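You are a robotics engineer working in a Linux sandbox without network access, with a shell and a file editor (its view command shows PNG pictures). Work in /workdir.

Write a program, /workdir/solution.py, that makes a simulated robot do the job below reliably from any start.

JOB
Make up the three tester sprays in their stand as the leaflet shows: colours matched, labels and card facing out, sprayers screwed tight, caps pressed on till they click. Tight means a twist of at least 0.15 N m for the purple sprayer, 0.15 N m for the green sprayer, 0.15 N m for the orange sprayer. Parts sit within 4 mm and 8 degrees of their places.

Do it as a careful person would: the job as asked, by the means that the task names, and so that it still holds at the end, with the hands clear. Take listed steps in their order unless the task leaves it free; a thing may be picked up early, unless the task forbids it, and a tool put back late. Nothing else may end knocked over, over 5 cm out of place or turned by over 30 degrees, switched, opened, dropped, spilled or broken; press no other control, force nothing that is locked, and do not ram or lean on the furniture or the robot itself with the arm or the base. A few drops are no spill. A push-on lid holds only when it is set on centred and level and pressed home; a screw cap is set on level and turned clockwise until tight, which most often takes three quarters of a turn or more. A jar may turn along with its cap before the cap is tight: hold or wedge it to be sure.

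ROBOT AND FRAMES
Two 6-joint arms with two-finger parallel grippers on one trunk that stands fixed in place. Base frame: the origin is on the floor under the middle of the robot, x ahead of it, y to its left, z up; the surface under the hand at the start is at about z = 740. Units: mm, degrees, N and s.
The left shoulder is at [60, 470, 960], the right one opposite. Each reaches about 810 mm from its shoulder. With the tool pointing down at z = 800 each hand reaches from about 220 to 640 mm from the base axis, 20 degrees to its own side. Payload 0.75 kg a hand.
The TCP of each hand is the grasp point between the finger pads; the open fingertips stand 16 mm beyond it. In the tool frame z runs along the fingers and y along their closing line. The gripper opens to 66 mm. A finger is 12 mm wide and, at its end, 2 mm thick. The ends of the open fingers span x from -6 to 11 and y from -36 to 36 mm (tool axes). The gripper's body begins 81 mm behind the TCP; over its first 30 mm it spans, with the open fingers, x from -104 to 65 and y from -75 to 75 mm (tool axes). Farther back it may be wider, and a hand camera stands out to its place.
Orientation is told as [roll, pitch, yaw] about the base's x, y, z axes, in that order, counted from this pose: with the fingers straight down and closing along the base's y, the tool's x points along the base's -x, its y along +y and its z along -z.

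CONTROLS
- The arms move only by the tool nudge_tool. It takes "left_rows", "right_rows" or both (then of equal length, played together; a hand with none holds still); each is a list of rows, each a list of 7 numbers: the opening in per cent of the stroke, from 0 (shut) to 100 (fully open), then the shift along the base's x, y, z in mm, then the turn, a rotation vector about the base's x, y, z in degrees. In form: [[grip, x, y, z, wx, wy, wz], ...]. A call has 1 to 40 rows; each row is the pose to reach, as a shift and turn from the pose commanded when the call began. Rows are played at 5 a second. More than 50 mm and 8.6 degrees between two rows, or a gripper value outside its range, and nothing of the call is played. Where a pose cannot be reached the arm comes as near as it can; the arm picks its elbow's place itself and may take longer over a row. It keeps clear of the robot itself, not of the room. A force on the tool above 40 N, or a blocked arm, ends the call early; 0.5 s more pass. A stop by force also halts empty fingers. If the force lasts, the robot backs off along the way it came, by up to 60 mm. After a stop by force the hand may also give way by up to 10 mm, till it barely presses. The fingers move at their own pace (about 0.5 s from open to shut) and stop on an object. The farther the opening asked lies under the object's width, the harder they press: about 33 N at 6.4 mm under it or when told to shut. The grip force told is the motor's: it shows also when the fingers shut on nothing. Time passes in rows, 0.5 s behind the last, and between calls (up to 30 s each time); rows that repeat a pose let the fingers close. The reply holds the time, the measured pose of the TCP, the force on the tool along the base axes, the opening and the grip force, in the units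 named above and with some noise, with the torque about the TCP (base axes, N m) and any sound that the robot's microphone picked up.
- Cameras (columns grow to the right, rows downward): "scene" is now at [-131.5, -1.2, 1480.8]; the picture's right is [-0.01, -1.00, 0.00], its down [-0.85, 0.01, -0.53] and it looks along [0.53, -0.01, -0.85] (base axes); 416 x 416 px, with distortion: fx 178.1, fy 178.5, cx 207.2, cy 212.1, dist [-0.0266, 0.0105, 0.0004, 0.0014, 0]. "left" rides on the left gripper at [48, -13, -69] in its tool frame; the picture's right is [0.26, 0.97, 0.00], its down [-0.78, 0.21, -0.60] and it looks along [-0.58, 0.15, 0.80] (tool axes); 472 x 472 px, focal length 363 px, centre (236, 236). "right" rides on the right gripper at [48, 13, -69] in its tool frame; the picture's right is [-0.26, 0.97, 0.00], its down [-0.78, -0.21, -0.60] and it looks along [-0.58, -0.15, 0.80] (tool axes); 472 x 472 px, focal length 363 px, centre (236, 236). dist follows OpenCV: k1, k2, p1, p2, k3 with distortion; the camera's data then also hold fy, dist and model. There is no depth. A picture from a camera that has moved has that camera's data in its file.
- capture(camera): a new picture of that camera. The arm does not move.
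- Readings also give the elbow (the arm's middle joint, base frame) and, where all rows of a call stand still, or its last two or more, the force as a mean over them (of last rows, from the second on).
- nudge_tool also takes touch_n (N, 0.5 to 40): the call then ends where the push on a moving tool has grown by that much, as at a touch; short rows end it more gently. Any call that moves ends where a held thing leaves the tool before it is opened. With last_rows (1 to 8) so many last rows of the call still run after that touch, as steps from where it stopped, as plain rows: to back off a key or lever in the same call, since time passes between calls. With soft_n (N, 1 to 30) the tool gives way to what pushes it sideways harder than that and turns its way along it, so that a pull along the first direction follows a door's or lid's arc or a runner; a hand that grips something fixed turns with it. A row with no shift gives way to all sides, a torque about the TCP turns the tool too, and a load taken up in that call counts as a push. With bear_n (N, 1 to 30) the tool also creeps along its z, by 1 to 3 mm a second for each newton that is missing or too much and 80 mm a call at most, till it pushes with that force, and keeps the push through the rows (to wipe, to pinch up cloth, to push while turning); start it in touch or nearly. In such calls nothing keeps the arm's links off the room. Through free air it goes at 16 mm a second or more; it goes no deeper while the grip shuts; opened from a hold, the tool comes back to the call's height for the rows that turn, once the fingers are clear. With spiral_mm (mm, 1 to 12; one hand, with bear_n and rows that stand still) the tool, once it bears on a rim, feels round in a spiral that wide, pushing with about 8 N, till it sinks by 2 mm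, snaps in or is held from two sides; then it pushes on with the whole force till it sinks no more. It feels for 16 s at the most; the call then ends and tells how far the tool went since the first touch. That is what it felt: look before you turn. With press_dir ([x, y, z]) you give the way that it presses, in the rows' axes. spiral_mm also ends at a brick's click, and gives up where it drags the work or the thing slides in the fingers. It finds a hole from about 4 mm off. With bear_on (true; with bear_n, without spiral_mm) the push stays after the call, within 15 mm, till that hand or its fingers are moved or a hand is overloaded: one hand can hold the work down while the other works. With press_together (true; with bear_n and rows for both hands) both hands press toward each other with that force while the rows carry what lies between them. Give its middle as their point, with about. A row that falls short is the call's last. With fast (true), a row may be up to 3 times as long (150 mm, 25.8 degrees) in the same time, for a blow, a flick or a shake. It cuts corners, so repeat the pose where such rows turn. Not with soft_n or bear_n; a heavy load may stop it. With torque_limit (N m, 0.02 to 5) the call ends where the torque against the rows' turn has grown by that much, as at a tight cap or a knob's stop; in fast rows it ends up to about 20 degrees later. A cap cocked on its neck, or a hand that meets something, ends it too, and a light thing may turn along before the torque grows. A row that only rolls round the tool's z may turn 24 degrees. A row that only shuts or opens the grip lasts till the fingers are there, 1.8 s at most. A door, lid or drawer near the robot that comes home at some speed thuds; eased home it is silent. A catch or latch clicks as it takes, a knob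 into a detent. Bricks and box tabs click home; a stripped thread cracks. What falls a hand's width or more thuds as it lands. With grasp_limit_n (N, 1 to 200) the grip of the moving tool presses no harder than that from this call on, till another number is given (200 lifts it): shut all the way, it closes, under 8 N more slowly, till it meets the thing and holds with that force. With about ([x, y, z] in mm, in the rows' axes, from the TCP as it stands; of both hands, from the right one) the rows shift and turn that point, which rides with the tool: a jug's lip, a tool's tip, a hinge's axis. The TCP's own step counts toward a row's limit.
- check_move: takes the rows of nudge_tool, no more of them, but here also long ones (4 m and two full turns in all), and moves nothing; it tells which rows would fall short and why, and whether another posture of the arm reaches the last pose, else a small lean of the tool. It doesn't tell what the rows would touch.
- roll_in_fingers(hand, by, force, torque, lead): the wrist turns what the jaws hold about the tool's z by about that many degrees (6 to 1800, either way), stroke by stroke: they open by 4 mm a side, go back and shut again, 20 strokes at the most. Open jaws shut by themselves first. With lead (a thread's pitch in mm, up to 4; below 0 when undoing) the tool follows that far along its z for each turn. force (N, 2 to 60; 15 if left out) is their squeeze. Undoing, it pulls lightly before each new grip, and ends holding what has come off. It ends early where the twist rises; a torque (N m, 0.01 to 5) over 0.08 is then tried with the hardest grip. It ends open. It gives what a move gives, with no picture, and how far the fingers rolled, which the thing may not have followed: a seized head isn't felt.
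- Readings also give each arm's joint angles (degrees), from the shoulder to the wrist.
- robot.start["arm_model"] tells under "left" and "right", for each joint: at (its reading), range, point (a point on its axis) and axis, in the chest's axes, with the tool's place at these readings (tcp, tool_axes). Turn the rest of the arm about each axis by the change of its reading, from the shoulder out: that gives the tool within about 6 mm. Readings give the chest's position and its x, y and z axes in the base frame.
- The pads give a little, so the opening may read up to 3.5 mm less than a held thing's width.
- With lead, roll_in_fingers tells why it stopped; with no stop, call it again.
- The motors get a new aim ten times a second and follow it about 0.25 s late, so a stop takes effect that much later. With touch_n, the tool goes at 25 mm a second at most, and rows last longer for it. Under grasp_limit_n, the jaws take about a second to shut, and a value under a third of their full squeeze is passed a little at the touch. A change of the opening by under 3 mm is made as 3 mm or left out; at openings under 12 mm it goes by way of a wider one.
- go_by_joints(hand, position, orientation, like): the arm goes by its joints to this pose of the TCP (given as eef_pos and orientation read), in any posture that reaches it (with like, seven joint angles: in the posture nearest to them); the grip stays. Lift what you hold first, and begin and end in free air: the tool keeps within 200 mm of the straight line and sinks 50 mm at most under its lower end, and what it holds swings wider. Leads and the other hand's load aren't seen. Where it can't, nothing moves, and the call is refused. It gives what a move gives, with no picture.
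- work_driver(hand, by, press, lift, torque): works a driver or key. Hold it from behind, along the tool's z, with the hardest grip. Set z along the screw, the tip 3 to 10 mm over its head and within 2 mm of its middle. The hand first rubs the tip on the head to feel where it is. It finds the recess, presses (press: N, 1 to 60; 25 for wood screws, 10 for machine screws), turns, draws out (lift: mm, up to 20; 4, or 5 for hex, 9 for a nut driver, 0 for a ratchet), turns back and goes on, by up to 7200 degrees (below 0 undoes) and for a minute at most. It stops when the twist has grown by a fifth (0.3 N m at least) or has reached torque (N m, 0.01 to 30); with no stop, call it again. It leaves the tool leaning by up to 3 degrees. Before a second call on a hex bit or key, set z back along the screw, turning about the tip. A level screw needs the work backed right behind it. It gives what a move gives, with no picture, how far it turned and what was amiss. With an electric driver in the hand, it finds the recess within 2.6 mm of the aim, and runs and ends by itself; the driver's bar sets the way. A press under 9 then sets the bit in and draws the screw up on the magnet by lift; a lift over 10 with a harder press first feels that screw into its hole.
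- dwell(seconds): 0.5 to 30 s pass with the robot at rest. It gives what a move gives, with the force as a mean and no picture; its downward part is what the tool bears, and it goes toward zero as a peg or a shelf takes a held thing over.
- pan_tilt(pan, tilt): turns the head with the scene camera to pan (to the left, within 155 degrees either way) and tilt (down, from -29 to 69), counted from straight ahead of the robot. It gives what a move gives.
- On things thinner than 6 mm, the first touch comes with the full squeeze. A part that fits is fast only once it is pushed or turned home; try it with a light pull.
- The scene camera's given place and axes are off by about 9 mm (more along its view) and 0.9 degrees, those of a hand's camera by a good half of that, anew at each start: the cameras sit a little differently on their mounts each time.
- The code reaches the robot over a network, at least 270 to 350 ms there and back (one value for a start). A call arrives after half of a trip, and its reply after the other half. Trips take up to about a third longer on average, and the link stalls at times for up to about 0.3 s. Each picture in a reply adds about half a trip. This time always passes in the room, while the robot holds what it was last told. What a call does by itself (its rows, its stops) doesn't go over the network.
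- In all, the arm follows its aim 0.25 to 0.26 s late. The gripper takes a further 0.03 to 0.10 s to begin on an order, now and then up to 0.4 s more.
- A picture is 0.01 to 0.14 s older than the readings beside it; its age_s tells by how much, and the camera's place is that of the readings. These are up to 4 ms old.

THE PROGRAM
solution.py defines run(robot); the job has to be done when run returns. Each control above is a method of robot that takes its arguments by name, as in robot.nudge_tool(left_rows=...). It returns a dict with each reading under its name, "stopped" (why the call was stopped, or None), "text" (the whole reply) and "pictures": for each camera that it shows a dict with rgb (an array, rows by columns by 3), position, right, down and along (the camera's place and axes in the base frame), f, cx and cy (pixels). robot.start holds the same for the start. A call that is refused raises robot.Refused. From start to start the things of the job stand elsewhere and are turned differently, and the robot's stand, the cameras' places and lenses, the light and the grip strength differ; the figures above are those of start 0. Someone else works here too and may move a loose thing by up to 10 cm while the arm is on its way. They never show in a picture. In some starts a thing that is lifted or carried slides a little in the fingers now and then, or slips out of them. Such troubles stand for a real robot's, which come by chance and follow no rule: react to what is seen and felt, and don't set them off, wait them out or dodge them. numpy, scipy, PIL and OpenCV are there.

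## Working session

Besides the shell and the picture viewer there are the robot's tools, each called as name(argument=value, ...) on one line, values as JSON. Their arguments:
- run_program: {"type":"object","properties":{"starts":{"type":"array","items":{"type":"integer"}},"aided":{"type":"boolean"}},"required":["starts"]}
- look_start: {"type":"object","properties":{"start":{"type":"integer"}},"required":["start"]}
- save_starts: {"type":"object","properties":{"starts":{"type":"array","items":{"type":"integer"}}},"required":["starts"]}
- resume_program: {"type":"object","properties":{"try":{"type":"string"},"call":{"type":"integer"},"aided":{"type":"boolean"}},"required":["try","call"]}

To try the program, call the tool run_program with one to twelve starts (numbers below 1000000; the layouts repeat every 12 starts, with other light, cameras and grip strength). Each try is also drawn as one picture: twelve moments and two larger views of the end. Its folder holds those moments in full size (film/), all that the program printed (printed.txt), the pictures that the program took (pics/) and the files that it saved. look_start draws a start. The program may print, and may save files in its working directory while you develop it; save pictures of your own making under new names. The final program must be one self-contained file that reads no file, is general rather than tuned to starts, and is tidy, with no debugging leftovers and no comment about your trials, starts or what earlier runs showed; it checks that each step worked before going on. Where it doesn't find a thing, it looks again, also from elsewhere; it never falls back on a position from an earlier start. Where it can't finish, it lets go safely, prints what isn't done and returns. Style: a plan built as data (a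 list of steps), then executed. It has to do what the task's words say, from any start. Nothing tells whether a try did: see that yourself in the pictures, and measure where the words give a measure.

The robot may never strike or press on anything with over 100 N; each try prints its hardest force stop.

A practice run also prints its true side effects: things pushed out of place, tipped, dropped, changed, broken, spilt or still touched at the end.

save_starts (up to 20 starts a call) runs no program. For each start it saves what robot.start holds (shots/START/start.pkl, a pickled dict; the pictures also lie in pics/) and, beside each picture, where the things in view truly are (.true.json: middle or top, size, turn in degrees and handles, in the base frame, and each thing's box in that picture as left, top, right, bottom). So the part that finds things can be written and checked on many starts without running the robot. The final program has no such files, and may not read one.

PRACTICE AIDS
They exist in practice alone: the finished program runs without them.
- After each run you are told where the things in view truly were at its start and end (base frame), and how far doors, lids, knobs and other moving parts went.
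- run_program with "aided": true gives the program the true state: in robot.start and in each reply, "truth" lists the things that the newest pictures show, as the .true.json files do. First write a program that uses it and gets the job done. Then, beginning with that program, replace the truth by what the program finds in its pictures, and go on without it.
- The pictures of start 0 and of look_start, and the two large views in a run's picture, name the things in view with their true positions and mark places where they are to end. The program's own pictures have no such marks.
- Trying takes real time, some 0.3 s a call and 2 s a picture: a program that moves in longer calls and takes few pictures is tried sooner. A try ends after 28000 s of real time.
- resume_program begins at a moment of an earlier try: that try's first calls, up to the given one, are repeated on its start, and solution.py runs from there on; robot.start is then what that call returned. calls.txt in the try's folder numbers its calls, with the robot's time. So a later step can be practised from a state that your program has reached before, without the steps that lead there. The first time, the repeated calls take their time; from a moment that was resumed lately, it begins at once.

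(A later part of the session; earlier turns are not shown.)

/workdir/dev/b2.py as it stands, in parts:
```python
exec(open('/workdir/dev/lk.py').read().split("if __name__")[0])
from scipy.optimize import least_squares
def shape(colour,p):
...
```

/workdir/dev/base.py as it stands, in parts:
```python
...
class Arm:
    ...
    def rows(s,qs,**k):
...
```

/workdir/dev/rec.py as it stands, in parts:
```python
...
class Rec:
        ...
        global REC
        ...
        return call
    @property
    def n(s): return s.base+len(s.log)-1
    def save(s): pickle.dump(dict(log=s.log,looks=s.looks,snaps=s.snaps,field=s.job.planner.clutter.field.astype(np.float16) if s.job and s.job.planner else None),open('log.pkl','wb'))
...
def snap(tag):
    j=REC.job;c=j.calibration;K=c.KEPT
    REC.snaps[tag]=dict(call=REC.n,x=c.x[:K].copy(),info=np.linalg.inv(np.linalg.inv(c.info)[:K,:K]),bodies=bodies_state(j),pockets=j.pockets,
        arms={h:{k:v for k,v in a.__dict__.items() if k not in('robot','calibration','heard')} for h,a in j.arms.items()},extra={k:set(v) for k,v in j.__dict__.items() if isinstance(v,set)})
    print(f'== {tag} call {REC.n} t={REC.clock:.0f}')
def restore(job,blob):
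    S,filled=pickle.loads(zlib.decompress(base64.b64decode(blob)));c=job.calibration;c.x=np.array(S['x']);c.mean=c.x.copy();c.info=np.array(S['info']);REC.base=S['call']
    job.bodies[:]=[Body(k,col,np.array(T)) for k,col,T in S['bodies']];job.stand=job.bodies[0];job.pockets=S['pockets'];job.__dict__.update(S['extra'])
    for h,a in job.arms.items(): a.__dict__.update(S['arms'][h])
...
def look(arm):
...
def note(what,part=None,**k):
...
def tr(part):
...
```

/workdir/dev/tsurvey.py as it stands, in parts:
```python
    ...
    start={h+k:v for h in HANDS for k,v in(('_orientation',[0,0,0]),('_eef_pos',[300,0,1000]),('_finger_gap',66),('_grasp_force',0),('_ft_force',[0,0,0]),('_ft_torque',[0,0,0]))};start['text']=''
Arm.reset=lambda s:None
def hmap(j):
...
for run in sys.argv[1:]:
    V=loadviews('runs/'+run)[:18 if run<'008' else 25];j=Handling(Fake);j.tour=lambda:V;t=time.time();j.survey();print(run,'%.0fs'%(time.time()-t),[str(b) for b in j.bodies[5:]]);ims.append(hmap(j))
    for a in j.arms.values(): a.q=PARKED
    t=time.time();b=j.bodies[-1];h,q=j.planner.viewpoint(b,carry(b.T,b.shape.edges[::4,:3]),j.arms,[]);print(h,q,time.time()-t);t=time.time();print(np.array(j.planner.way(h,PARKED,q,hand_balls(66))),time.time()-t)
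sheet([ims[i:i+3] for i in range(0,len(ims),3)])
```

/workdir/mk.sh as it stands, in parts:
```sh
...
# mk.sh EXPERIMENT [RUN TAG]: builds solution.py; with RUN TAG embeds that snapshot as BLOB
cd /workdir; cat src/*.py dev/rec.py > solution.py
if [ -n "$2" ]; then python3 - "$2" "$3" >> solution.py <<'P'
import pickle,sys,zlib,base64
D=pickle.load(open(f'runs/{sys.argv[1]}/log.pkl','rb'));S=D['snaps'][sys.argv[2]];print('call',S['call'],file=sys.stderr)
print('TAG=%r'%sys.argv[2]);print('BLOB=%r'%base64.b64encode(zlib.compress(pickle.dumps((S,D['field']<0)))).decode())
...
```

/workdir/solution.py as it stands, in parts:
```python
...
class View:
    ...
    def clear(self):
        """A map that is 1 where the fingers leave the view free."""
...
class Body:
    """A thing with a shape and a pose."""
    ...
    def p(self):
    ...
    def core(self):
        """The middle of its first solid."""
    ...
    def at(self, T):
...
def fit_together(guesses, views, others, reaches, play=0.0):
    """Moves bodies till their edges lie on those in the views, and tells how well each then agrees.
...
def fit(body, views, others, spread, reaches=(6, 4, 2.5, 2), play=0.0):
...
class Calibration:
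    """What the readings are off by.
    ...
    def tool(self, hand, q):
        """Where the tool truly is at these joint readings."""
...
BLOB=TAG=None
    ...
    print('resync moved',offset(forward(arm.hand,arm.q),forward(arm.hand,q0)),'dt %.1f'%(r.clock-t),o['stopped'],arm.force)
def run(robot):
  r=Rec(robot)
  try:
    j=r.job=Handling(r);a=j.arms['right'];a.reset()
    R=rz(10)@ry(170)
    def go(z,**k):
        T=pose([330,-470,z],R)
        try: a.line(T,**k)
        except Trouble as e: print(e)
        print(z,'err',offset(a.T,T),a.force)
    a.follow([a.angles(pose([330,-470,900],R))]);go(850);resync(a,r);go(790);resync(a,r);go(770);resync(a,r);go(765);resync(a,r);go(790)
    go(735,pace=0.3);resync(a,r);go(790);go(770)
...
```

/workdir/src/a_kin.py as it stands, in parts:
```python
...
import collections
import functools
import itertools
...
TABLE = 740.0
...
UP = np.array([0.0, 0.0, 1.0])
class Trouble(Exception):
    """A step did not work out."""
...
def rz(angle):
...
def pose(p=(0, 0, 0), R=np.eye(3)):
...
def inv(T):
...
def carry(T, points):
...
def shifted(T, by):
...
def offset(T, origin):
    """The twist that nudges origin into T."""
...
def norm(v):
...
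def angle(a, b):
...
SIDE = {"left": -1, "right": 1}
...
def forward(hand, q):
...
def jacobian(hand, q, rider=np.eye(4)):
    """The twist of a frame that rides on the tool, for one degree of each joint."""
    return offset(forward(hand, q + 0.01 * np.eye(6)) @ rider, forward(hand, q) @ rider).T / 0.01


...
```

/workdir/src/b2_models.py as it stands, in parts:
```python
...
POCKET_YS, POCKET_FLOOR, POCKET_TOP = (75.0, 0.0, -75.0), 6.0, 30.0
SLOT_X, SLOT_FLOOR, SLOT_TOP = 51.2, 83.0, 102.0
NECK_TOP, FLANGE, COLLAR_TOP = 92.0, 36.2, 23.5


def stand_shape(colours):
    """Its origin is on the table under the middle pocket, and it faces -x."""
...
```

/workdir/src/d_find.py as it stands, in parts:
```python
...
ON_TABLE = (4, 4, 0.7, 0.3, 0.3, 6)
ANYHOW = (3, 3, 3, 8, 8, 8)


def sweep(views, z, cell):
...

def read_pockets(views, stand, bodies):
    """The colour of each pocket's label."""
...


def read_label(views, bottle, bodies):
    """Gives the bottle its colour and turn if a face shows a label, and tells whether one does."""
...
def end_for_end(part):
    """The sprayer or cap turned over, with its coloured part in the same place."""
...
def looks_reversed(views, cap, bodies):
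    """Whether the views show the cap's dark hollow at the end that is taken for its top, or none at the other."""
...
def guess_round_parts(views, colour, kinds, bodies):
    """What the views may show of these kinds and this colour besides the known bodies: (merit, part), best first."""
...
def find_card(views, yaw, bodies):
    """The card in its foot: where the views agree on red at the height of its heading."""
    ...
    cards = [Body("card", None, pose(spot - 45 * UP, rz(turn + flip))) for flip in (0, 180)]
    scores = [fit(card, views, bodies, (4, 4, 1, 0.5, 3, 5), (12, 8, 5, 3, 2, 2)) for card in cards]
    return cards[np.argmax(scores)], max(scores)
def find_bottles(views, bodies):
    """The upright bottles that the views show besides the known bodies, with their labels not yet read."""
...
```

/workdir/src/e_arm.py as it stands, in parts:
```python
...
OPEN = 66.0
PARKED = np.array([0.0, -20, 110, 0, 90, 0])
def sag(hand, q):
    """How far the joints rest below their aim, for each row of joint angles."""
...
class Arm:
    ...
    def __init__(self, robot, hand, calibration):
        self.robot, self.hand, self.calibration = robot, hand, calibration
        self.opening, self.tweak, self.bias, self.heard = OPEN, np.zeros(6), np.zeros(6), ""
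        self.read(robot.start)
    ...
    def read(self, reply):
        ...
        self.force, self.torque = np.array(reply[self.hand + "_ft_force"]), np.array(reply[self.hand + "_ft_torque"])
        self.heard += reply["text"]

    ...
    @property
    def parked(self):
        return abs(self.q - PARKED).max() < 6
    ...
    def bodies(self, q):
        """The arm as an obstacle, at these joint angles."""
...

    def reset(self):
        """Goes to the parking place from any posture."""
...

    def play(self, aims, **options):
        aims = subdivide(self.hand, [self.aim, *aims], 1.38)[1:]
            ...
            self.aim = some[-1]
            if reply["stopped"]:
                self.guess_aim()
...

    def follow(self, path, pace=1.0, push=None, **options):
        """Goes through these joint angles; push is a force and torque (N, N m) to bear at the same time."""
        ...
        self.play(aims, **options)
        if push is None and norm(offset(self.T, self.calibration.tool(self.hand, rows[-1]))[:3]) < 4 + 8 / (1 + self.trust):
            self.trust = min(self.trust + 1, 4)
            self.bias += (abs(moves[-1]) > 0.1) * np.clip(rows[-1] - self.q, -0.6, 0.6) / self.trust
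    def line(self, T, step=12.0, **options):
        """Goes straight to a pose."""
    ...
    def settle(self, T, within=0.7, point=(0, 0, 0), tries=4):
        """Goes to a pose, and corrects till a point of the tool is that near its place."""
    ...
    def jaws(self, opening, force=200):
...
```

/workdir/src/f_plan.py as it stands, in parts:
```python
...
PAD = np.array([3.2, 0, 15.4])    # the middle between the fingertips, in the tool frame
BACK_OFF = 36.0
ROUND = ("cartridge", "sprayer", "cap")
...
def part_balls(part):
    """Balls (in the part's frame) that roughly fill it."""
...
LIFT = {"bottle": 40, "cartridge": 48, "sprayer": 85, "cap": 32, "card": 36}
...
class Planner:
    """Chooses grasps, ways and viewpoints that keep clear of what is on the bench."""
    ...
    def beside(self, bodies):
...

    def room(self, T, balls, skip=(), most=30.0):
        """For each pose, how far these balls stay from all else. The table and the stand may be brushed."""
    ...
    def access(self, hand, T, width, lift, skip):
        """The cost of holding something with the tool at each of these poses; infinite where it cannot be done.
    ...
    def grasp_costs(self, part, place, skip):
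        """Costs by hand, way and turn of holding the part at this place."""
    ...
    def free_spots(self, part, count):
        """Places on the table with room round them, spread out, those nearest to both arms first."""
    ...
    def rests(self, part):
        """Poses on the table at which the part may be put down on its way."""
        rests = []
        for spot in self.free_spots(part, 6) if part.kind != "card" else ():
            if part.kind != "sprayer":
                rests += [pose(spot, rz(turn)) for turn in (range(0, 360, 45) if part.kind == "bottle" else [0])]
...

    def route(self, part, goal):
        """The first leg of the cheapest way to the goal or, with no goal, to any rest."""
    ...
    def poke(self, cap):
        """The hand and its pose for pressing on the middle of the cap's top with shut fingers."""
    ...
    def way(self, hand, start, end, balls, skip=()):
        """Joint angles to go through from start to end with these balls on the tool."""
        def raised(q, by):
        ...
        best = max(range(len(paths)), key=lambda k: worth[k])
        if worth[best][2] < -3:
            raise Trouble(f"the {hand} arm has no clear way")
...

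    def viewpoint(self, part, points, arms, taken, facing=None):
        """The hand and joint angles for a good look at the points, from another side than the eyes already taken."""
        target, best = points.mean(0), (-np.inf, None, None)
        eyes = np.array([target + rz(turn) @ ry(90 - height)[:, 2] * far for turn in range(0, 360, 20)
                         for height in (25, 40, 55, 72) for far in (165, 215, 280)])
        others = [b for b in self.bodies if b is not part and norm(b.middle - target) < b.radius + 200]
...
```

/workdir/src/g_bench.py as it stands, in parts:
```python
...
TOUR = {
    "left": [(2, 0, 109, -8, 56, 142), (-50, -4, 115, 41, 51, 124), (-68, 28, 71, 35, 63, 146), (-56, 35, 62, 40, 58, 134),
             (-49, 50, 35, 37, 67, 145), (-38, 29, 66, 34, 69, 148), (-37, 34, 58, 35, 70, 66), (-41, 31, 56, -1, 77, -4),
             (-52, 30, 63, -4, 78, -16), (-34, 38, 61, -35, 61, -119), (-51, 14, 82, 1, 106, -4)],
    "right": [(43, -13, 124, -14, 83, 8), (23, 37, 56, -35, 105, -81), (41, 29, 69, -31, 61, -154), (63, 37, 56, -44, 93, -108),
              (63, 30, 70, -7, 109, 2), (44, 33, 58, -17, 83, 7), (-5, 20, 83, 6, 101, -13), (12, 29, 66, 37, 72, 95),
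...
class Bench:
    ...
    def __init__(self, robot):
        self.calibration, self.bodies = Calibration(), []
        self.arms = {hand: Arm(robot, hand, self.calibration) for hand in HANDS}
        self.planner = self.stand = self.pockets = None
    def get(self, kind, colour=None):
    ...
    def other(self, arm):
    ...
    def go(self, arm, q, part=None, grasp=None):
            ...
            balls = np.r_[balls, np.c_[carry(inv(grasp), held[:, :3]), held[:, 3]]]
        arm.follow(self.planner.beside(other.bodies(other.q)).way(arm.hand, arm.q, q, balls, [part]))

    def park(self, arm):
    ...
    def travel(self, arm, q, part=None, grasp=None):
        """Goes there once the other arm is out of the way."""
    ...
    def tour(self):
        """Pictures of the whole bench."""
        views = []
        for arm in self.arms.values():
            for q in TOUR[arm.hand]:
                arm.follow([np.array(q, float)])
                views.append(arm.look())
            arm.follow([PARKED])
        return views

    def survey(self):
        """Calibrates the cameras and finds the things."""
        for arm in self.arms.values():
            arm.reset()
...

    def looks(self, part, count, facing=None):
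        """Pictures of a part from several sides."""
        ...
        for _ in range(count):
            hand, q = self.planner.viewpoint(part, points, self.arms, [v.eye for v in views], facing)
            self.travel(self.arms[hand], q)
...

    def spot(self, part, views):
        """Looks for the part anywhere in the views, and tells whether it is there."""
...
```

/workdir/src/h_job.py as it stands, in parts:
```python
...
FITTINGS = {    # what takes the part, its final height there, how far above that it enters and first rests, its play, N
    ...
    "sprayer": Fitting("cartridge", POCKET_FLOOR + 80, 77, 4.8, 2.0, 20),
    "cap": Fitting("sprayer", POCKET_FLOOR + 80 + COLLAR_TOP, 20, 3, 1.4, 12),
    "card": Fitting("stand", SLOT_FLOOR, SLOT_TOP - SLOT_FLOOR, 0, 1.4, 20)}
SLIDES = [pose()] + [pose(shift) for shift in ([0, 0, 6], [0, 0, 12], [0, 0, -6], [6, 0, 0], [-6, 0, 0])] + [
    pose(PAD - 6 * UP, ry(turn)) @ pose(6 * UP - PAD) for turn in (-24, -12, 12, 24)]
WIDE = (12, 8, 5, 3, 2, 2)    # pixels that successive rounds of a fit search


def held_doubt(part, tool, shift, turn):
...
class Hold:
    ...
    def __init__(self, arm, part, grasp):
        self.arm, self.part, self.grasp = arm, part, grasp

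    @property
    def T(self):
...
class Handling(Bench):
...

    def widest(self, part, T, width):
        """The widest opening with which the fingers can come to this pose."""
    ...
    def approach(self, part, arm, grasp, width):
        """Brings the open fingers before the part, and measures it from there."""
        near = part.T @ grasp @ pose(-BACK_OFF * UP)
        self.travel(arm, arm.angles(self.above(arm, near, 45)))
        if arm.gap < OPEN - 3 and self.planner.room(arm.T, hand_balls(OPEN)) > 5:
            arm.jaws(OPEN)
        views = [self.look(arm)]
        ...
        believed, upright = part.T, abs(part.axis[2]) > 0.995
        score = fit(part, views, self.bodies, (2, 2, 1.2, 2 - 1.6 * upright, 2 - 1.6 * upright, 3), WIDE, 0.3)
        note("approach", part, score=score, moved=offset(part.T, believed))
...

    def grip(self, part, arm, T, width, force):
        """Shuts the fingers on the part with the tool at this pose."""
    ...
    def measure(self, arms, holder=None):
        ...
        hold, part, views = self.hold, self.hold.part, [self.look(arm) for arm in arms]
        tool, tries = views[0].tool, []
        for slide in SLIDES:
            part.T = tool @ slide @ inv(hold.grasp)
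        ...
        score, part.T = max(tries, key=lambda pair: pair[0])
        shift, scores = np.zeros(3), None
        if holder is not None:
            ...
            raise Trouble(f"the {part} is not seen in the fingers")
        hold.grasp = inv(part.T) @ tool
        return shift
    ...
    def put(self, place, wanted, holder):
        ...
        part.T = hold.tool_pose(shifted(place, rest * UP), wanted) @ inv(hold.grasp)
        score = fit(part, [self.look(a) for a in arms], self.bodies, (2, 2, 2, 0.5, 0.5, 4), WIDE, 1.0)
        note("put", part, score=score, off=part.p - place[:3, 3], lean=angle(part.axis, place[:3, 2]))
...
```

```bash
cd /workdir && python3 - <<'P'
def sub(f,a,b,n=1):
    s=open(f).read();assert s.count(a)>=1,(f,a);open(f,'w').write(s.replace(a,b) if n==0 else s.replace(a,b,n))
def between(f,a,b,new):
    s=open(f).read();i=s.index(a);j=s.index(b,i) if b else len(s);open(f,'w').write(s[:i]+new+s[j:])
f='src/e_arm.py'
between(f,'        self.opening, self.tweak','    def read','''        self.opening, self.tweak, self.sounds = OPEN, np.zeros(6), []
        self.read(robot.start)
        self.aim, self.bias, self.trust = self.q + sag(hand, self.q), np.zeros(6), 0

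''')
between(f,'        self.heard += reply','    @property','''        self.sounds.append(str(reply.get("heard", "")))

''')
between(f,'    def reset','    def play','''    def reset(self, q):
        """Goes to these joint angles by an absolute order, after which the aim is known exactly."""
        aim, side = q + sag(self.hand, q), SIDE[self.hand]
        T = forward(self.hand, aim)
        angles = Rotation.from_matrix(T[:3, :3] * [-1, 1, -1]).as_euler("xyz", degrees=True)
        like = np.insert(q * [side, 1, 1, side, 1, side], 2, 0)
        try:
            self.read(self.robot.go_by_joints(hand=self.hand, position=T[:3, 3].tolist(), orientation=angles.tolist(),
                                              like=like.tolist()))
            self.aim, self.trust = aim, 3
        except self.robot.Refused:
            self.aim, self.trust = self.q + sag(self.hand, self.q), 0
        self.bias = np.zeros(6)

    def give_way(self, why):
        self.reset(self.q)
        raise Trouble(f"the {self.hand} arm {why}")

''')
between(f,'            if reply["stopped"]:','    def follow','''            if reply["stopped"] or "out of reach" in reply["text"]:
                self.give_way(reply["stopped"] or "fell short")

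''')
between(f,'        if push is None and norm','            self.trust = min','''        lag = norm(self.T[:3, 3] - self.calibration.tool(self.hand, rows[-1])[:3, 3])
        if lag > 30:
            self.give_way("did not get there")
        if push is None and lag < 4 + 8 / (1 + self.trust):
''')
sub('src/b2_models.py','92.0, 36.2, 23.5','92.0, 36.2, 23.8')
sub('src/b2_models.py','51.2, 83.0, 102.0\n','51.2, 83.0, 102.0\nFOOT_FLOOR = 5.0\n')
f='src/f_plan.py'
between(f,'        """Poses on the table at which','            if part.kind != "sprayer":','''        """Poses at which the part may be put down on its way."""
        if part.kind == "card":
            return [b.T @ pose(FOOT_FLOOR * UP, rz(turn)) for b in self.bodies if b.kind == "foot" for turn in (0, 180)]
        rests = []
        for spot in self.free_spots(part, 6):
''')
sub(f,'''    def route(self''','''    def best_rest(self, part, hand, grasp, width):
        """The rest that suits this grasp best, and the tool's pose there."""
        rests = np.reshape(self.rests(part), (-1, 1, 4, 4))
        poses = rests @ pose(R=rz(np.arange(0, 360 if part.kind in ROUND else 1, 15.0))) @ grasp
        costs = self.access(hand, poses.reshape(-1, 4, 4), width, 25, [part])
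        if costs.min(initial=np.inf) == np.inf:
            return None
        rest, turn = np.unravel_index(costs.argmin(), poses.shape[:2])
        return rests[rest, 0], poses[rest, turn]

    def route(self''')
sub(f,'''    def room(self''','''    def without(self, bodies):
        return Planner(self.calibration, [b for b in self.bodies if b not in bodies], self.clutter)

    def room(self''')
sub(f,'''to end with these balls on the tool."""''','''to end with these balls on the tool, and whether that way is clear."""''')
between(f,'        if worth[best][2] < -3','    def viewpoint','''        return paths[best][1:], worth[best][2] > -3

''')
f='src/g_bench.py'
between(f,'        arm.follow(self.planner.beside','    def park','''        path, clear = self.planner.beside(other.bodies(other.q)).way(arm.hand, arm.q, q, balls, [part])
        if not clear and q is not PARKED:
            raise Trouble(f"the {arm.hand} arm has no clear way")
        arm.follow(path)

''')
between(f,'''        views = []
        for arm in self.arms.values():''','    def survey','''        views = []
        for arm in self.arms.values():
            for q in [*np.array(TOUR[arm.hand], float), PARKED]:
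                if self.planner is None:
                    arm.follow([q])
                else:
                    self.travel(arm, q)
                views += [arm.look()] if q is not PARKED else []
        return views

''')
sub(f,'''        for arm in self.arms.values():
            arm.reset()
''','''        self.bodies.clear()
        for arm in self.arms.values():
            arm.reset(PARKED)
''')
sub(f,'''        self.calibration, self.bodies = Calibration(), []
''','''        self.calibration, self.bodies, self.doubted = Calibration(), [], set()
''')
between(f,'    def spot(self',None,'''    def refit(self, part, views, spread, play):
        """Corrects a part's pose by new pictures, and tells how well it agrees with them."""
        score = fit(part, views, self.bodies, spread, WIDE, play)
        if part.kind == "bottle" and score > 0.3:
            read_label(views, part, self.bodies)
        if part.kind == "cap" and score > 0.3 and looks_reversed(views, part, self.bodies):
            part.T = end_for_end(part).T
        return score

    def spot(self, kind, colour, views):
        """Adds such a part to the known ones if the views show it anywhere, and tells whether they do."""
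        if kind == "bottle":
            found = find_bottles(views, self.bodies)[:3 - sum(b.kind == kind for b in self.bodies)]
            for bottle in found:
                read_label(views, bottle, self.bodies)
        elif kind == "card":
            card, score = find_card(views, 0, self.bodies)
            found = [card] * int(score > 0.4)
        else:
            found = [part for merit, part in guess_round_parts(views, colour, (kind,), self.bodies) if merit > 1.2][:1]
        self.bodies += found
        for part in found:
            note("spotted", part)
        return bool(found)

    def search(self, kind, colour):
        """Looks for a part on the whole bench, then closely round each thing that may hide it."""
        hiders = [b for b in self.bodies if b.kind in ("stand", "high rack", "low rack", "foot")]
        if not (self.spot(kind, colour, self.tour()) or any(self.spot(kind, colour, self.looks(b, 6)) for b in hiders)):
            raise Trouble(f"the {Body(kind, colour, pose())} is nowhere to be seen")

    def locate(self, part):
        """Looks where a part was last, and round that place. A part that is not there is struck from the known ones."""
        self.doubted.discard(part)
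        self.bodies.remove(part)
        views, last = self.looks(part, 3), part.T
        score = self.refit(part, views, (3, 3, 3, 4, 4, 6), 0.5)
        note("locate", part, score=score)
        if score > 0.5 and self.planner.room(part.T, part_balls(part), most=5) < 5:
            self.bodies.append(part)
        elif not self.spot(part.kind, part.colour, views):
            below = part.at(pose([*last[:2, 3], TABLE]))
            self.spot(part.kind, part.colour, views + self.looks(below, 3, far=(280,)))
''')
sub(f,'def looks(self, part, count, facing=None):','def looks(self, part, count, facing=None, far=(165, 215, 280)):')
sub(f,'[v.eye for v in views], facing)','[v.eye for v in views], facing, far)')
sub('src/f_plan.py','def viewpoint(self, part, points, arms, taken, facing=None):','def viewpoint(self, part, points, arms, taken, facing=None, far=(165, 215, 280)):')
sub('src/f_plan.py','''[:, 2] * far for turn in range(0, 360, 20)
                         for height in (25, 40, 55, 72) for far in (165, 215, 280)])''','''[:, 2] * distance for turn in range(0, 360, 20)
                         for height in (25, 40, 55, 72) for distance in far])''')
sub('src/h_job.py','WIDE = (12, 8, 5, 3, 2, 2)    # pixels that successive rounds of a fit search\n','')
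sub('src/d_find.py','ANYHOW = (3, 3, 3, 8, 8, 8)\n','ANYHOW = (3, 3, 3, 8, 8, 8)\nWIDE = (12, 8, 5, 3, 2, 2)    # pixels that successive rounds of a fit search\n')
sub('src/d_find.py','(4, 4, 1, 0.5, 3, 5), (12, 8, 5, 3, 2, 2))','(4, 4, 1, 0.5, 3, 5), WIDE)')
f='src/h_job.py'
sub(f,'COLLAR_TOP, 20, 3, 1.4, 12)','COLLAR_TOP, 20, 1.7, 1.4, 12)')
sub(f,'''        self.arm, self.part, self.grasp = arm, part, grasp
''','''        self.arm, self.part, self.grasp = arm, part, grasp
        self.width, self.origin = arm.gap, (part.T, arm.T)
''')
sub(f,'''    def widest(self''','''    def goal(self, part):
        """Its home, moved onto the axis of the part that holds it."""
        goal = self.home(part)
        if part.kind in ROUND:
            goal[:2, 3] = self.holder(part).core[:2]
        return goal

    def at_home(self, part):
        if part is self.stand:
            return True
        if part is None or (part.kind == "bottle" and part.colour is None) or not self.at_home(self.holder(part)):
            return False
        miss = offset(part.T, self.goal(part))
        turn = angle(part.axis, UP) if part.kind in ROUND else norm(miss[3:])
        return norm(miss[:2]) < 5 and -4 < miss[2] < FITTINGS[part.kind].rest + 3.5 and turn < 8

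    def widest(self''')
between(f,'''        near = part.T @ grasp''','        if arm.gap < OPEN','''        near = part.T @ grasp @ pose(-BACK_OFF * UP)
        self.travel(arm, arm.angles(self.above(arm, near, 45)))
        self.doubted.add(part)
''')
between(f,'        score = fit(part, views, self.bodies, (2, 2, 1.2','    def grip','''        score = self.refit(part, views, (2, 2, 1.2, 2 - 1.6 * upright, 2 - 1.6 * upright, 3), 0.3)
        note("approach", part, score=score, moved=offset(part.T, believed))
        if score < 0.35 or norm(offset(part.T, believed)[3:]) > 30:
            part.T = believed
            raise Trouble(f"the {part} is not as it was")

''')
sub(f,'''        tool, tries = views[0].tool, []
''','''        tool, tries, believed = views[0].tool, [], part.T
''')
between(f,'''        shift, scores = np.zeros(3), None''','        hold.grasp = inv(part.T) @ tool','''        if score < 0.25 or hold.arm.gap < hold.width - 2.5:
            note("lost", part, score=score, gap=hold.arm.gap)
            part.T, self.hold = hold.T, None
            raise Trouble(f"the {part} is no longer in the fingers")
        shift, scores = np.zeros(3), None
        if holder is not None:
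            believed = holder.T
            scores = fit_together([(part, held_doubt(part, tool, 2, 3)), (holder, (1.8, 1.8, 1.8, 0.3, 0.3, 1))],
                                  views, self.bodies, WIDE[1:], 1.2)
            shift, holder.T = carry(holder.T @ inv(believed), part.p) - part.p, believed
        note("measure", part, k=int(np.argmax([t[0] for t in tries])), score=score, both=np.round(scores or 0, 2).tolist(),
             moved=offset(inv(tool) @ part.T, inv(hold.grasp)), shift=shift, gap=hold.arm.gap)
''')
sub(f,'tool, tries, believed = views[0].tool, [], part.T','tool, tries = views[0].tool, []')
between(f,'        score = fit(part, [self.look(a)',None,'''        score = self.refit(part, [self.look(a) for a in arms], (2, 2, 2, 0.5, 0.5, 4), 1.0)
        note("put", part, score=score, off=part.p - place[:3, 3], lean=angle(part.axis, place[:3, 2]))
        if score < 0.3:
            raise Trouble(f"the {part} did not stay where it was put")
        self.doubted.discard(part)

    def set_aside(self):
        """Puts the held part on a rest, or else back where it was."""
        hold, arm, part = self.hold, self.hold.arm, self.hold.part
        self.measure([arm])
        arm.line(self.above(arm, arm.T, LIFT[part.kind] * (part.p[2] < TABLE + 170)), pace=0.4)
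        place, wanted = self.planner.best_rest(part, arm.hand, hold.grasp, hold.width) or hold.origin
        self.put(place, wanted, self.get("foot") if part.kind == "card" else None)

    def tighten(self, sprayer):
        """Screws the sprayer down in strokes, with a grip that slips before the thread can suffer."""
        sprayer.T = pose(sprayer.p)
        hand, grasps = self.planner.stroke(sprayer)
        arm, twists, stroke = self.arms[hand], [], 5 * (len(grasps) - 1)
        self.approach(sprayer, arm, grasps[0], 31)
        poses = pose(sprayer.p) @ grasps
        path = arm.angles(shifted(poses, -np.outer(1 + np.arange(len(poses)) / 24, UP)))
        for turned in range(0, 1100, stroke):
            self.grip(sprayer, arm, poses[0], 31, 25 if turned < 800 else 32)
            for k in range(5, len(poses), 5):
                arm.follow(path[k - 4:k + 1])
                twists.append(arm.torque[2])
                if twists[-1] > TIGHT + np.clip(np.median(twists), 0.03, 0.08):
                    note("tight", sprayer, hand=hand, lean=angle(poses[0, :3, 2], -UP), stroke=stroke, n=len(twists), base=np.median(twists), last=np.round(twists[-4:], 2).tolist())
                    arm.follow(path[k - 1:k])
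                    self.let_go(sprayer, arm)
                    return
            arm.jaws(44)
            arm.follow(arm.angles(poses[::-1]))
        note("loose", sprayer, twists=np.round(twists, 2).tolist())
        raise Trouble(f"the {sprayer} does not get tight")

    def snaps(self):
        return sum("snap" in sound or "click" in sound for arm in self.arms.values() for sound in arm.sounds)

    def press(self, cap):
        """Presses on the cap with shut fingers, harder and harder till it clicks."""
        cap.T = pose(cap.p)
        hand, grasp = self.planner.poke(cap)
        arm, snaps = self.arms[hand], self.snaps()
        self.approach(cap, arm, grasp, 36)
        T = pose(cap.p) @ grasp
        arm.jaws(0)
        arm.settle(shifted(T, 4 * UP), 0.8, PAD)
        for force in (4, 10, 14, 18, 22):
            arm.follow([arm.angles(shifted(T, -2 * UP))], pace=0.4, push=np.array([0, 0, -force, 0, 0, 0.0]))
            note("press", cap, force=force, off=offset(arm.T, T)[:3], felt=arm.force, true=tr(cap))
            if self.snaps() > snaps:
                break
        arm.line(shifted(T, 30 * UP), pace=0.4)
        arm.jaws(OPEN)
''')
sub(f,'SLIDES = [','TIGHT = 0.2    # N m beyond the wrist\'s own friction\nSLIDES = [')
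open('src/i_plan.py','w').write('''

# --------------------------------------------------------------------- job

Step = collections.namedtuple("Step", "action kind outcome")
PLAN = [
    Step("make_room", "sprayer", None),
    Step("make_room", "cartridge", None),
    Step("make_room", "cap", None),
    Step("place", "bottle", "in its pocket with the label out"),
    Step("place", "cartridge", "in its bottle"),
    Step("screw", "sprayer", "screwed tight"),
    Step("click", "cap", "pressed on"),
    Step("place", "card", "in its slot"),
    Step("inspect", "bottle", "seen in its place at the end"),
    Step("inspect", "cap", "seen in its place at the end"),
    Step("inspect", "card", "seen in its place at the end")]
ATTEMPTS = 5


class Job(Handling):
    """The steps of the plan. Each may be repeated, and raises Trouble unless it has worked."""

    def __init__(self, robot):
        super().__init__(robot)
        self.troubles, self.clicked = (Trouble, robot.Refused, ValueError, IndexError), set()

    def loose(self):
        return [b for b in self.bodies if b.kind in FITTINGS and not self.at_home(b)]

    def find(self, kind, colour):
        """The part, after a new look at all whose places are in doubt."""
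        while self.doubted:
            self.locate(next(iter(self.doubted)))
        for _ in range(4):
            if self.get(kind, colour) is not None:
                return self.get(kind, colour)
            if kind == "bottle" and self.get(kind) is not None:
                self.identify(self.get(kind))
            else:
                self.search(kind, colour)
        raise Trouble(f"the {Body(kind, colour, pose())} cannot be made out")

    def identify(self, bottle):
        """Looks for the bottle's label on each face; where none shows, moves it into the open."""
        for face in sorted(np.r_[bottle.T[:3, :2].T, -bottle.T[:3, :2].T], key=lambda face: -face[0]):
            if read_label(self.looks(bottle, 1, face), bottle, self.bodies):
                return
        self.hop(bottle, None)

    def hop(self, part, goal, depth=0):
        """Moves the part to the goal, or to a rest on the way there; or else moves what hinders that."""
        leg = self.planner.route(part, goal)
        note("route", part, cost=leg.cost, hand=leg.hand, lean=angle(leg.first[:3, 2], -UP), to=leg.place[:3, 3])
        if leg.cost < np.inf:
            self.take(part, leg)
            holder = self.holder(part) if leg.place is goal else self.get("foot") if part.kind == "card" else None
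            self.put(leg.place, leg.place @ leg.last, holder)
            return
        ends = np.array([part.middle] + ([] if goal is None else [goal[:3, 3]]))
        others = sorted((b for b in self.loose() if b is not part and b.kind != "card"),
                        key=lambda b: norm(b.middle - ends).min())
        for count in range(1, min(len(others), 3) + 1) if depth < 2 else ():
            if self.planner.without(others[:count]).route(part, goal).cost < np.inf:
                self.hop(others[count - 1], None, depth + 1)
                return
        self.doubted.add(part)
        raise Trouble(f"there is no way to move the {part}")

    def make_room(self, kind, colour):
        """Moves a part into the open if it lies in the stand, or would be out of reach once that is filled."""
        filling = [Body(k, c, pose()) for k in ("bottle", "sprayer") for c in range(3)]
        filling = [body.at(self.home(body)) for body in filling]
        for _ in range(3):
            part = self.find(kind, colour)
            earlier = [b for b in self.bodies if b.kind in list(FITTINGS)[:list(FITTINGS).index(kind)]]
            later = self.planner.without(earlier).beside(filling)
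            in_the_way = self.planner.without(self.bodies).beside(filling).room(part.T, part_balls(part))
            if (in_the_way > 6 or part.core[2] < TABLE + 25) and later.grasp_costs(part, part.T, [part]).min() < 14:
                return
            if norm(part.middle - self.stand.middle) > 260:
                return
            self.hop(part, None)

    def place(self, kind, colour):
        for _ in range(7):
            part = self.find(kind, colour)
            if not self.at_home(self.holder(part)):
                raise Trouble(f"what is to hold the {part} is not in its place")
            if self.at_home(part):
                return part
            self.hop(part, self.goal(part))
        raise Trouble(f"the {part} does not get to its place")

    def screw(self, kind, colour):
        sprayer = self.place(kind, colour)
        self.tighten(sprayer)
        bottle, views = self.holder(self.holder(sprayer)), self.looks(sprayer, 2)
        sprayer.T = shifted(pose([*bottle.p[:2], self.home(sprayer)[2, 3]]), 2.4 * UP)
        scores = fit_together([(sprayer, (2, 2, 3, 1, 1, 1)), (bottle, (2, 2, 1.5, 0.5, 0.5, 4))], views, self.bodies, WIDE, 1.0)
        rise = (sprayer.p - self.home(sprayer)[:3, 3] - bottle.p + self.home(bottle)[:3, 3])[2]
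        note("screwed", sprayer, rise=rise, scores=np.round(scores, 2).tolist())
        if scores[0] < 0.3 or rise > 2.6:
            raise Trouble(f"the {sprayer} is not screwed down")
        self.doubted.discard(sprayer)

    def click(self, kind, colour):
        cap = self.place(kind, colour)
        self.press(cap)
        if self.snaps() <= len(self.clicked):
            raise Trouble(f"the {cap} did not click")
        self.clicked.add(colour)
        self.doubted.discard(cap)

    def inspect(self, kind, colour):
        part = self.find(kind, colour)
        score = self.refit(part, self.looks(part, 2, -self.stand.T[:3, 0]), (2, 2, 2, 2, 2, 4), 0.5)
        note("inspect", part, score=score, off=offset(part.T, self.home(part)))
        if score < 0.3 or not self.at_home(part):
            self.doubted.add(part)
            raise Trouble(f"the {part} is not in its place")

    def recover(self):
        """Puts down what is held, and takes both arms out of the way."""
        for _ in range(3):
            with contextlib.suppress(*self.troubles):
                if self.hold is not None:
                    self.set_aside()
        for arm in self.arms.values():
            with contextlib.suppress(*self.troubles):
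                if not arm.parked and self.planner is not None:
                    self.let_go(None, arm)
        for arm in self.arms.values():
            with contextlib.suppress(*self.troubles):
                if self.planner is not None:
                    self.park(arm)
                arm.reset(PARKED)
                arm.jaws(OPEN)

    def attempt(self, action, *arguments):
        """Tries an action once, and tells whether it worked."""
        try:
            getattr(self, action)(*arguments)
            snap(" ".join(map(str, (action, *arguments))))
            return True
        except self.troubles as trouble:
            print(f"Setback: {trouble}.")
            if not isinstance(trouble, Trouble): traceback.print_exc(file=__import__("sys").stdout)
            self.recover()
            snap("recovered")
            return False

    def work(self, plan):
        """Carries out the plan, and returns what is not done."""
        if self.planner is None and not any(self.attempt("survey") for _ in range(3)):
            return ["the bench could not be made out"]
        undone = []
        for action, kind, outcome in plan:
            colours = [None] if kind == "card" else [0, 1, 2]
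            for _ in range(ATTEMPTS if outcome else 2):
                colours = [colour for colour in colours if not self.attempt(action, kind, colour)]
            undone += [f"the {Body(kind, colour, pose())} is not {outcome}" for colour in colours if outcome]
        for arm in self.arms.values():
            self.attempt("park", arm)
        return undone
''')
sub('src/a_kin.py','import functools','import contextlib\nimport functools')
f='dev/rec.py'
sub(f,"j=REC.job;c=j.calibration;K=c.KEPT","j=REC.job;c=j.calibration;K=c.KEPT\n    if j.planner is None or tag.startswith('park') or any(s['call']==REC.n for s in REC.snaps.values()): return\n    tag=str(REC.n)+' '+tag")
sub(f,"if k not in('robot','calibration','heard')}","if k not in('robot','calibration')}")
sub(f,"extra={k:set(v) for k,v in j.__dict__.items() if isinstance(v,set)})","extra=dict(clicked=set(j.clicked)),doubted=[j.bodies.index(b) for b in j.doubted])\n    for a in REC.snaps[tag]['arms'].values(): a['sounds']=[s for s in a['sounds'] if s]")
sub(f,"print(f'== {tag} call {REC.n} t={REC.clock:.0f}')","print(f'== {tag} t={REC.clock:.0f}')")
sub(f,"job.__dict__.update(S['extra'])","job.__dict__.update(S['extra']);job.doubted={job.bodies[i] for i in S['doubted']};job.stand.shape=stand_shape(job.pockets)")
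sub(f,"            return o\n        return call","            if 'heard' in o: print('   [%d] heard'%s.n,o['heard'])\n            return o\n        return call")
open('dev/full.py','w').write('''def run(robot):
  r=Rec(robot);plan=PLAN
  try:
    j=r.job=Job(r)
    if BLOB:
        restore(j,BLOB);plan=PLAN[FIRST:]
    undone=j.work(plan[:LAST])
  except Exception: undone=['CRASH'];traceback.print_exc(file=__import__('sys').stdout)
  finally: r.save()
  print('.'*1500);print('UNDONE',undone)
''')
open('mk.sh','w').write('''#!/bin/bash
# mk.sh EXPERIMENT [RUN CALL]: builds solution.py; with RUN CALL embeds that snapshot as BLOB; env FIRST/LAST slice PLAN
cd /workdir; cat src/*.py dev/rec.py > solution.py
echo "FIRST=${FIRST:-0};LAST=${LAST:-99}" >> solution.py
if [ -n "$2" ]; then python3 - "$2" "$3" >> solution.py <<'P'
import pickle,sys,zlib,base64
D=pickle.load(open(f'runs/{sys.argv[1]}/log.pkl','rb'));tag,S=[(k,s) for k,s in D['snaps'].items() if s['call']==int(sys.argv[2])][0];print(tag,file=sys.stderr)
print('BLOB=%r'%base64.b64encode(zlib.compress(pickle.dumps((S,D['field']<0)))).decode())
P
else echo 'BLOB=None' >> solution.py; fi
cat dev/$1.py >> solution.py; python3 -c "import ast;ast.parse(open('solution.py').read())"
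''')
P
sed -i "s/  print('.'\*1500);print('UNDONE',undone)/  print('UNDONE',undone)/" dev/full.py
sed -i 's/j=Handling(Fake)/j=Job(Fake)/; s/Arm.reset=lambda s:None/Arm.reset=lambda s,q:None;Fake.Refused=KeyError/; s/np.array(j.planner.way(h,PARKED,q,hand_balls(66)))/j.planner.way(h,PARKED,q,hand_balls(66))[1]/' dev/tsurvey.py
python3 dev/tsurvey.py 011_start24 2>&1 | tail -5; python3 -m pyflakes --version 2>&1 | head -1
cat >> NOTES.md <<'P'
- (19:00) src/i_plan.py = PLAN + Job (executor, recovery). dev/full.py = whole job with logging: `./mk.sh full` ; `FIRST=k LAST=n ./mk.sh full RUN CALL` to resume from a snapshot (== lines in printed.txt).
P
```

```text
  File "<stdin>", line 445
    open('mk.sh','w').write('''#!/bin/bash
                            ^
SyntaxError: unterminated triple-quoted string literal (detected at line 452)
bash: syntax error near unexpected token `else'
bash: `else echo 'BLOB=None' >> solution.py; fi'
```

```bash
cd /workdir && D=$(ls -td /tmp/bash_jobs.*/* | sed -n 2p); ls -la $D; grep -l "best_rest" -r /tmp/bash_jobs.* /tmp/*.sh ~/.bash_history 2>/dev/null | head; git status 2>&1 | head -1; ls -la src
```

```text
total 1844
drwxr-xr-x  8 agent agent    4096 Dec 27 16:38 .
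drwxr-xr-x 22 root  root     4096 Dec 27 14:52 ..
drwxr-xr-x  2 agent agent    4096 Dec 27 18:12 dev
-rw-r--r--  1 agent agent     483 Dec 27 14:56 lay.py
-rw-r--r--  1 agent agent  680092 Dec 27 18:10 m.png
-rw-r--r--  1 agent agent 1039303 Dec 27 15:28 m2.png
-rwxr-xr-x  1 agent agent     626 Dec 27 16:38 mk.sh
-rw-r--r--  1 agent agent     602 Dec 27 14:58 mont.py
-rw-r--r--  1 agent agent    2802 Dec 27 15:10 o0.txt
-rw-r--r--  1 agent agent    2797 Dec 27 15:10 o8.txt
drwxr-xr-x  2 agent agent    4096 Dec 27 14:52 pics
drwxr-xr-x 27 agent agent    4096 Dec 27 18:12 runs
drwxr-xr-x 14 agent agent    4096 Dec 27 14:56 shots
-rw-r--r--  1 agent agent   98105 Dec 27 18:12 solution.py
drwxr-xr-x  2 agent agent    4096 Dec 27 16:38 src
drwxr-xr-x  3 agent agent    4096 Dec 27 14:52 start0
-rw-r--r--  1 agent agent     960 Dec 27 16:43 t.py
bash: line 122: git: command not found
total 124
drwxr-xr-x 2 agent agent  4096 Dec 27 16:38 .
drwxr-xr-x 8 agent agent  4096 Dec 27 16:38 ..
-rw-r--r-- 1 agent agent  4967 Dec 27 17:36 a_kin.py
-rw-r--r-- 1 agent agent  4767 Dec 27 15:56 b1_shape.py
-rw-r--r-- 1 agent agent  4809 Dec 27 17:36 b2_models.py
-rw-r--r-- 1 agent agent 10786 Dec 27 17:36 b3_view.py
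-rw-r--r-- 1 agent agent  9097 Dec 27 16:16 c_calib.py
-rw-r--r-- 1 agent agent 17571 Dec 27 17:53 d_find.py
-rw-r--r-- 1 agent agent  6052 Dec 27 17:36 e_arm.py
-rw-r--r-- 1 agent agent 15431 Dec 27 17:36 f_plan.py
-rw-r--r-- 1 agent agent  6162 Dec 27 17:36 g_bench.py
-rw-r--r-- 1 agent agent 13512 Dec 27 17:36 h_job.py
```

```bash
cd /workdir && cat > dev/ed.py <<'EOF'
def sub(f,a,b):
    f='/workdir/'+f;s=open(f).read();assert s.count(a)>=1,(f,a);open(f,'w').write(s.replace(a,b,1))
def between(f,a,b,new):
    f='/workdir/'+f;s=open(f).read();i=s.index(a);j=s.index(b,i) if b else len(s);open(f,'w').write(s[:i]+new+s[j:])
A,B1,B2,B3,C,D,E,F,G,H,I=['src/'+n+'.py' for n in 'a_kin b1_shape b2_models b3_view c_calib d_find e_arm f_plan g_bench h_job i_plan'.split()]
EOF
mkdir -p bak && cp -r src bak/src_1815
python3 - <<'EOF'
exec(open('dev/ed.py').read())
between(E,'        self.opening, self.tweak','    def read','''        self.opening, self.tweak, self.sounds = OPEN, np.zeros(6), []
        self.read(robot.start)
        self.aim, self.bias, self.trust = self.q + sag(hand, self.q), np.zeros(6), 0

''')
between(E,'        self.heard += reply','    @property','''        self.sounds.append(str(reply.get("heard", "")))

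''')
between(E,'    def reset','    def play','''    def reset(self, q):
        """Goes to these joint angles by an absolute order, after which the aim is known exactly."""
        aim, side = q + sag(self.hand, q), SIDE[self.hand]
        T = forward(self.hand, aim)
        angles = Rotation.from_matrix(T[:3, :3] * [-1, 1, -1]).as_euler("xyz", degrees=True)
        like = np.insert(q * [side, 1, 1, side, 1, side], 2, 0)
        try:
            self.read(self.robot.go_by_joints(hand=self.hand, position=T[:3, 3].tolist(), orientation=angles.tolist(),
                                              like=like.tolist()))
            self.aim, self.trust = aim, 3
        except self.robot.Refused:
            self.aim, self.trust = self.q + sag(self.hand, self.q), 0
        self.bias = np.zeros(6)

    def give_way(self, why):
        self.reset(self.q)
        raise Trouble(f"the {self.hand} arm {why}")

''')
between(E,'            if reply["stopped"]:','    def follow','''            if reply["stopped"] or "out of reach" in reply["text"]:
                self.give_way(reply["stopped"] or "fell short")

''')
between(E,'        if push is None and norm','            self.trust = min','''        lag = norm(self.T[:3, 3] - self.calibration.tool(self.hand, rows[-1])[:3, 3])
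        if lag > 30:
            self.give_way("did not get there")
        if push is None and lag < 4 + 8 / (1 + self.trust):
''')
sub(B2,'92.0, 36.2, 23.5','92.0, 36.2, 23.8')
sub(B2,'51.2, 83.0, 102.0\n','51.2, 83.0, 102.0\nFOOT_FLOOR = 5.0\n')
between(F,'        """Poses on the table at which','            if part.kind != "sprayer":','''        """Poses at which the part may be put down on its way."""
        if part.kind == "card":
            return [b.T @ pose(FOOT_FLOOR * UP, rz(turn)) for b in self.bodies if b.kind == "foot" for turn in (0, 180)]
        rests = []
        for spot in self.free_spots(part, 6):
''')
sub(F,'''    def route(self''','''    def best_rest(self, part, hand, grasp, width):
        """The rest that suits this grasp best, and the tool's pose there."""
        rests = np.reshape(self.rests(part), (-1, 1, 4, 4))
        poses = rests @ pose(R=rz(np.arange(0, 360 if part.kind in ROUND else 1, 15.0))) @ grasp
        costs = self.access(hand, poses.reshape(-1, 4, 4), width, 25, [part])
        if costs.min(initial=np.inf) == np.inf:
            return None
        rest, turn = np.unravel_index(costs.argmin(), poses.shape[:2])
        return rests[rest, 0], poses[rest, turn]

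    def route(self''')
sub(F,'''    def room(self''','''    def without(self, bodies):
        return Planner(self.calibration, [b for b in self.bodies if b not in bodies], self.clutter)

    def room(self''')
sub(F,'''to end with these balls on the tool."""''','''to end with these balls on the tool, and whether that way is clear."""''')
between(F,'        if worth[best][2] < -3','    def viewpoint','''        return paths[best][1:], worth[best][2] > -3

''')
between(G,'        arm.follow(self.planner.beside','    def park','''        path, clear = self.planner.beside(other.bodies(other.q)).way(arm.hand, arm.q, q, balls, [part])
        if not clear and q is not PARKED:
            raise Trouble(f"the {arm.hand} arm has no clear way")
        arm.follow(path)

''')
between(G,'''        views = []
        for arm in self.arms.values():''','    def survey','''        views = []
        for arm in self.arms.values():
            for q in [*np.array(TOUR[arm.hand], float), PARKED]:
                if self.planner is None:
                    arm.follow([q])
                else:
                    self.travel(arm, q)
                views += [arm.look()] if q is not PARKED else []
        return views

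''')
sub(G,'''        for arm in self.arms.values():
            arm.reset()
''','''        self.bodies.clear()
        for arm in self.arms.values():
            arm.reset(PARKED)
''')
sub(G,'self.calibration, self.bodies = Calibration(), []','self.calibration, self.bodies, self.doubted = Calibration(), [], set()')
between(G,'    def spot(self',None,'''    def refit(self, part, views, spread, play):
        """Corrects a part's pose by new pictures, and tells how well it agrees with them."""
        score = fit(part, views, self.bodies, spread, WIDE, play)
        if part.kind == "bottle" and score > 0.3:
            read_label(views, part, self.bodies)
        if part.kind == "cap" and score > 0.3 and looks_reversed(views, part, self.bodies):
            part.T = end_for_end(part).T
        return score

    def spot(self, kind, colour, views):
        """Adds such a part to the known ones if the views show it anywhere, and tells whether they do."""
        if kind == "bottle":
            found = find_bottles(views, self.bodies)[:3 - sum(b.kind == kind for b in self.bodies)]
            for bottle in found:
                read_label(views, bottle, self.bodies)
        elif kind == "card":
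            card, score = find_card(views, 0, self.bodies)
            found = [card] * int(score > 0.4)
        else:
            found = [part for merit, part in guess_round_parts(views, colour, (kind,), self.bodies) if merit > 1.2][:1]
        self.bodies += found
        for part in found: note("spotted", part)
        return bool(found)

    def search(self, kind, colour):
        """Looks for a part on the whole bench, then closely round each thing that may hide it."""
        hiders = [b for b in self.bodies if b.kind in ("stand", "high rack", "low rack", "foot")]
        if not (self.spot(kind, colour, self.tour()) or any(self.spot(kind, colour, self.looks(b, 6)) for b in hiders)):
            raise Trouble(f"the {Body(kind, colour, pose())} is nowhere to be seen")

    def locate(self, part):
        """Looks where a part was last, and round that place. A part that is not there is struck from the known ones."""
        self.doubted.discard(part)
        views, below = self.looks(part, 3), part.at(pose([*part.p[:2], TABLE]))
        self.bodies.remove(part)
        score = self.refit(part, views, (3, 3, 3, 4, 4, 6), 0.5)
        note("locate", part, score=score)
        if score > 0.45:
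            self.bodies.append(part)
        elif not self.spot(part.kind, part.colour, views):
            self.spot(part.kind, part.colour, views + self.looks(below, 3, far=(280,)))
''')
sub(G,'def looks(self, part, count, facing=None):','def looks(self, part, count, facing=None, far=(165, 215, 280)):')
sub(G,'[v.eye for v in views], facing)','[v.eye for v in views], facing, far)')
sub(F,'arms, taken, facing=None):','arms, taken, facing=None, far=(165, 215, 280)):')
sub(F,'[:, 2] * far for turn','[:, 2] * distance for turn');sub(F,'for far in (165, 215, 280)])','for distance in far])')
W='WIDE = (12, 8, 5, 3, 2, 2)    # pixels that successive rounds of a fit search\n'
sub(H,W,'');sub(D,'ANYHOW = (3, 3, 3, 8, 8, 8)\n','ANYHOW = (3, 3, 3, 8, 8, 8)\n'+W)
sub(D,'(4, 4, 1, 0.5, 3, 5), (12, 8, 5, 3, 2, 2))','(4, 4, 1, 0.5, 3, 5), WIDE)')
sub(A,'import functools','import contextlib\nimport functools')
EOF
```

```text
(no output)
```

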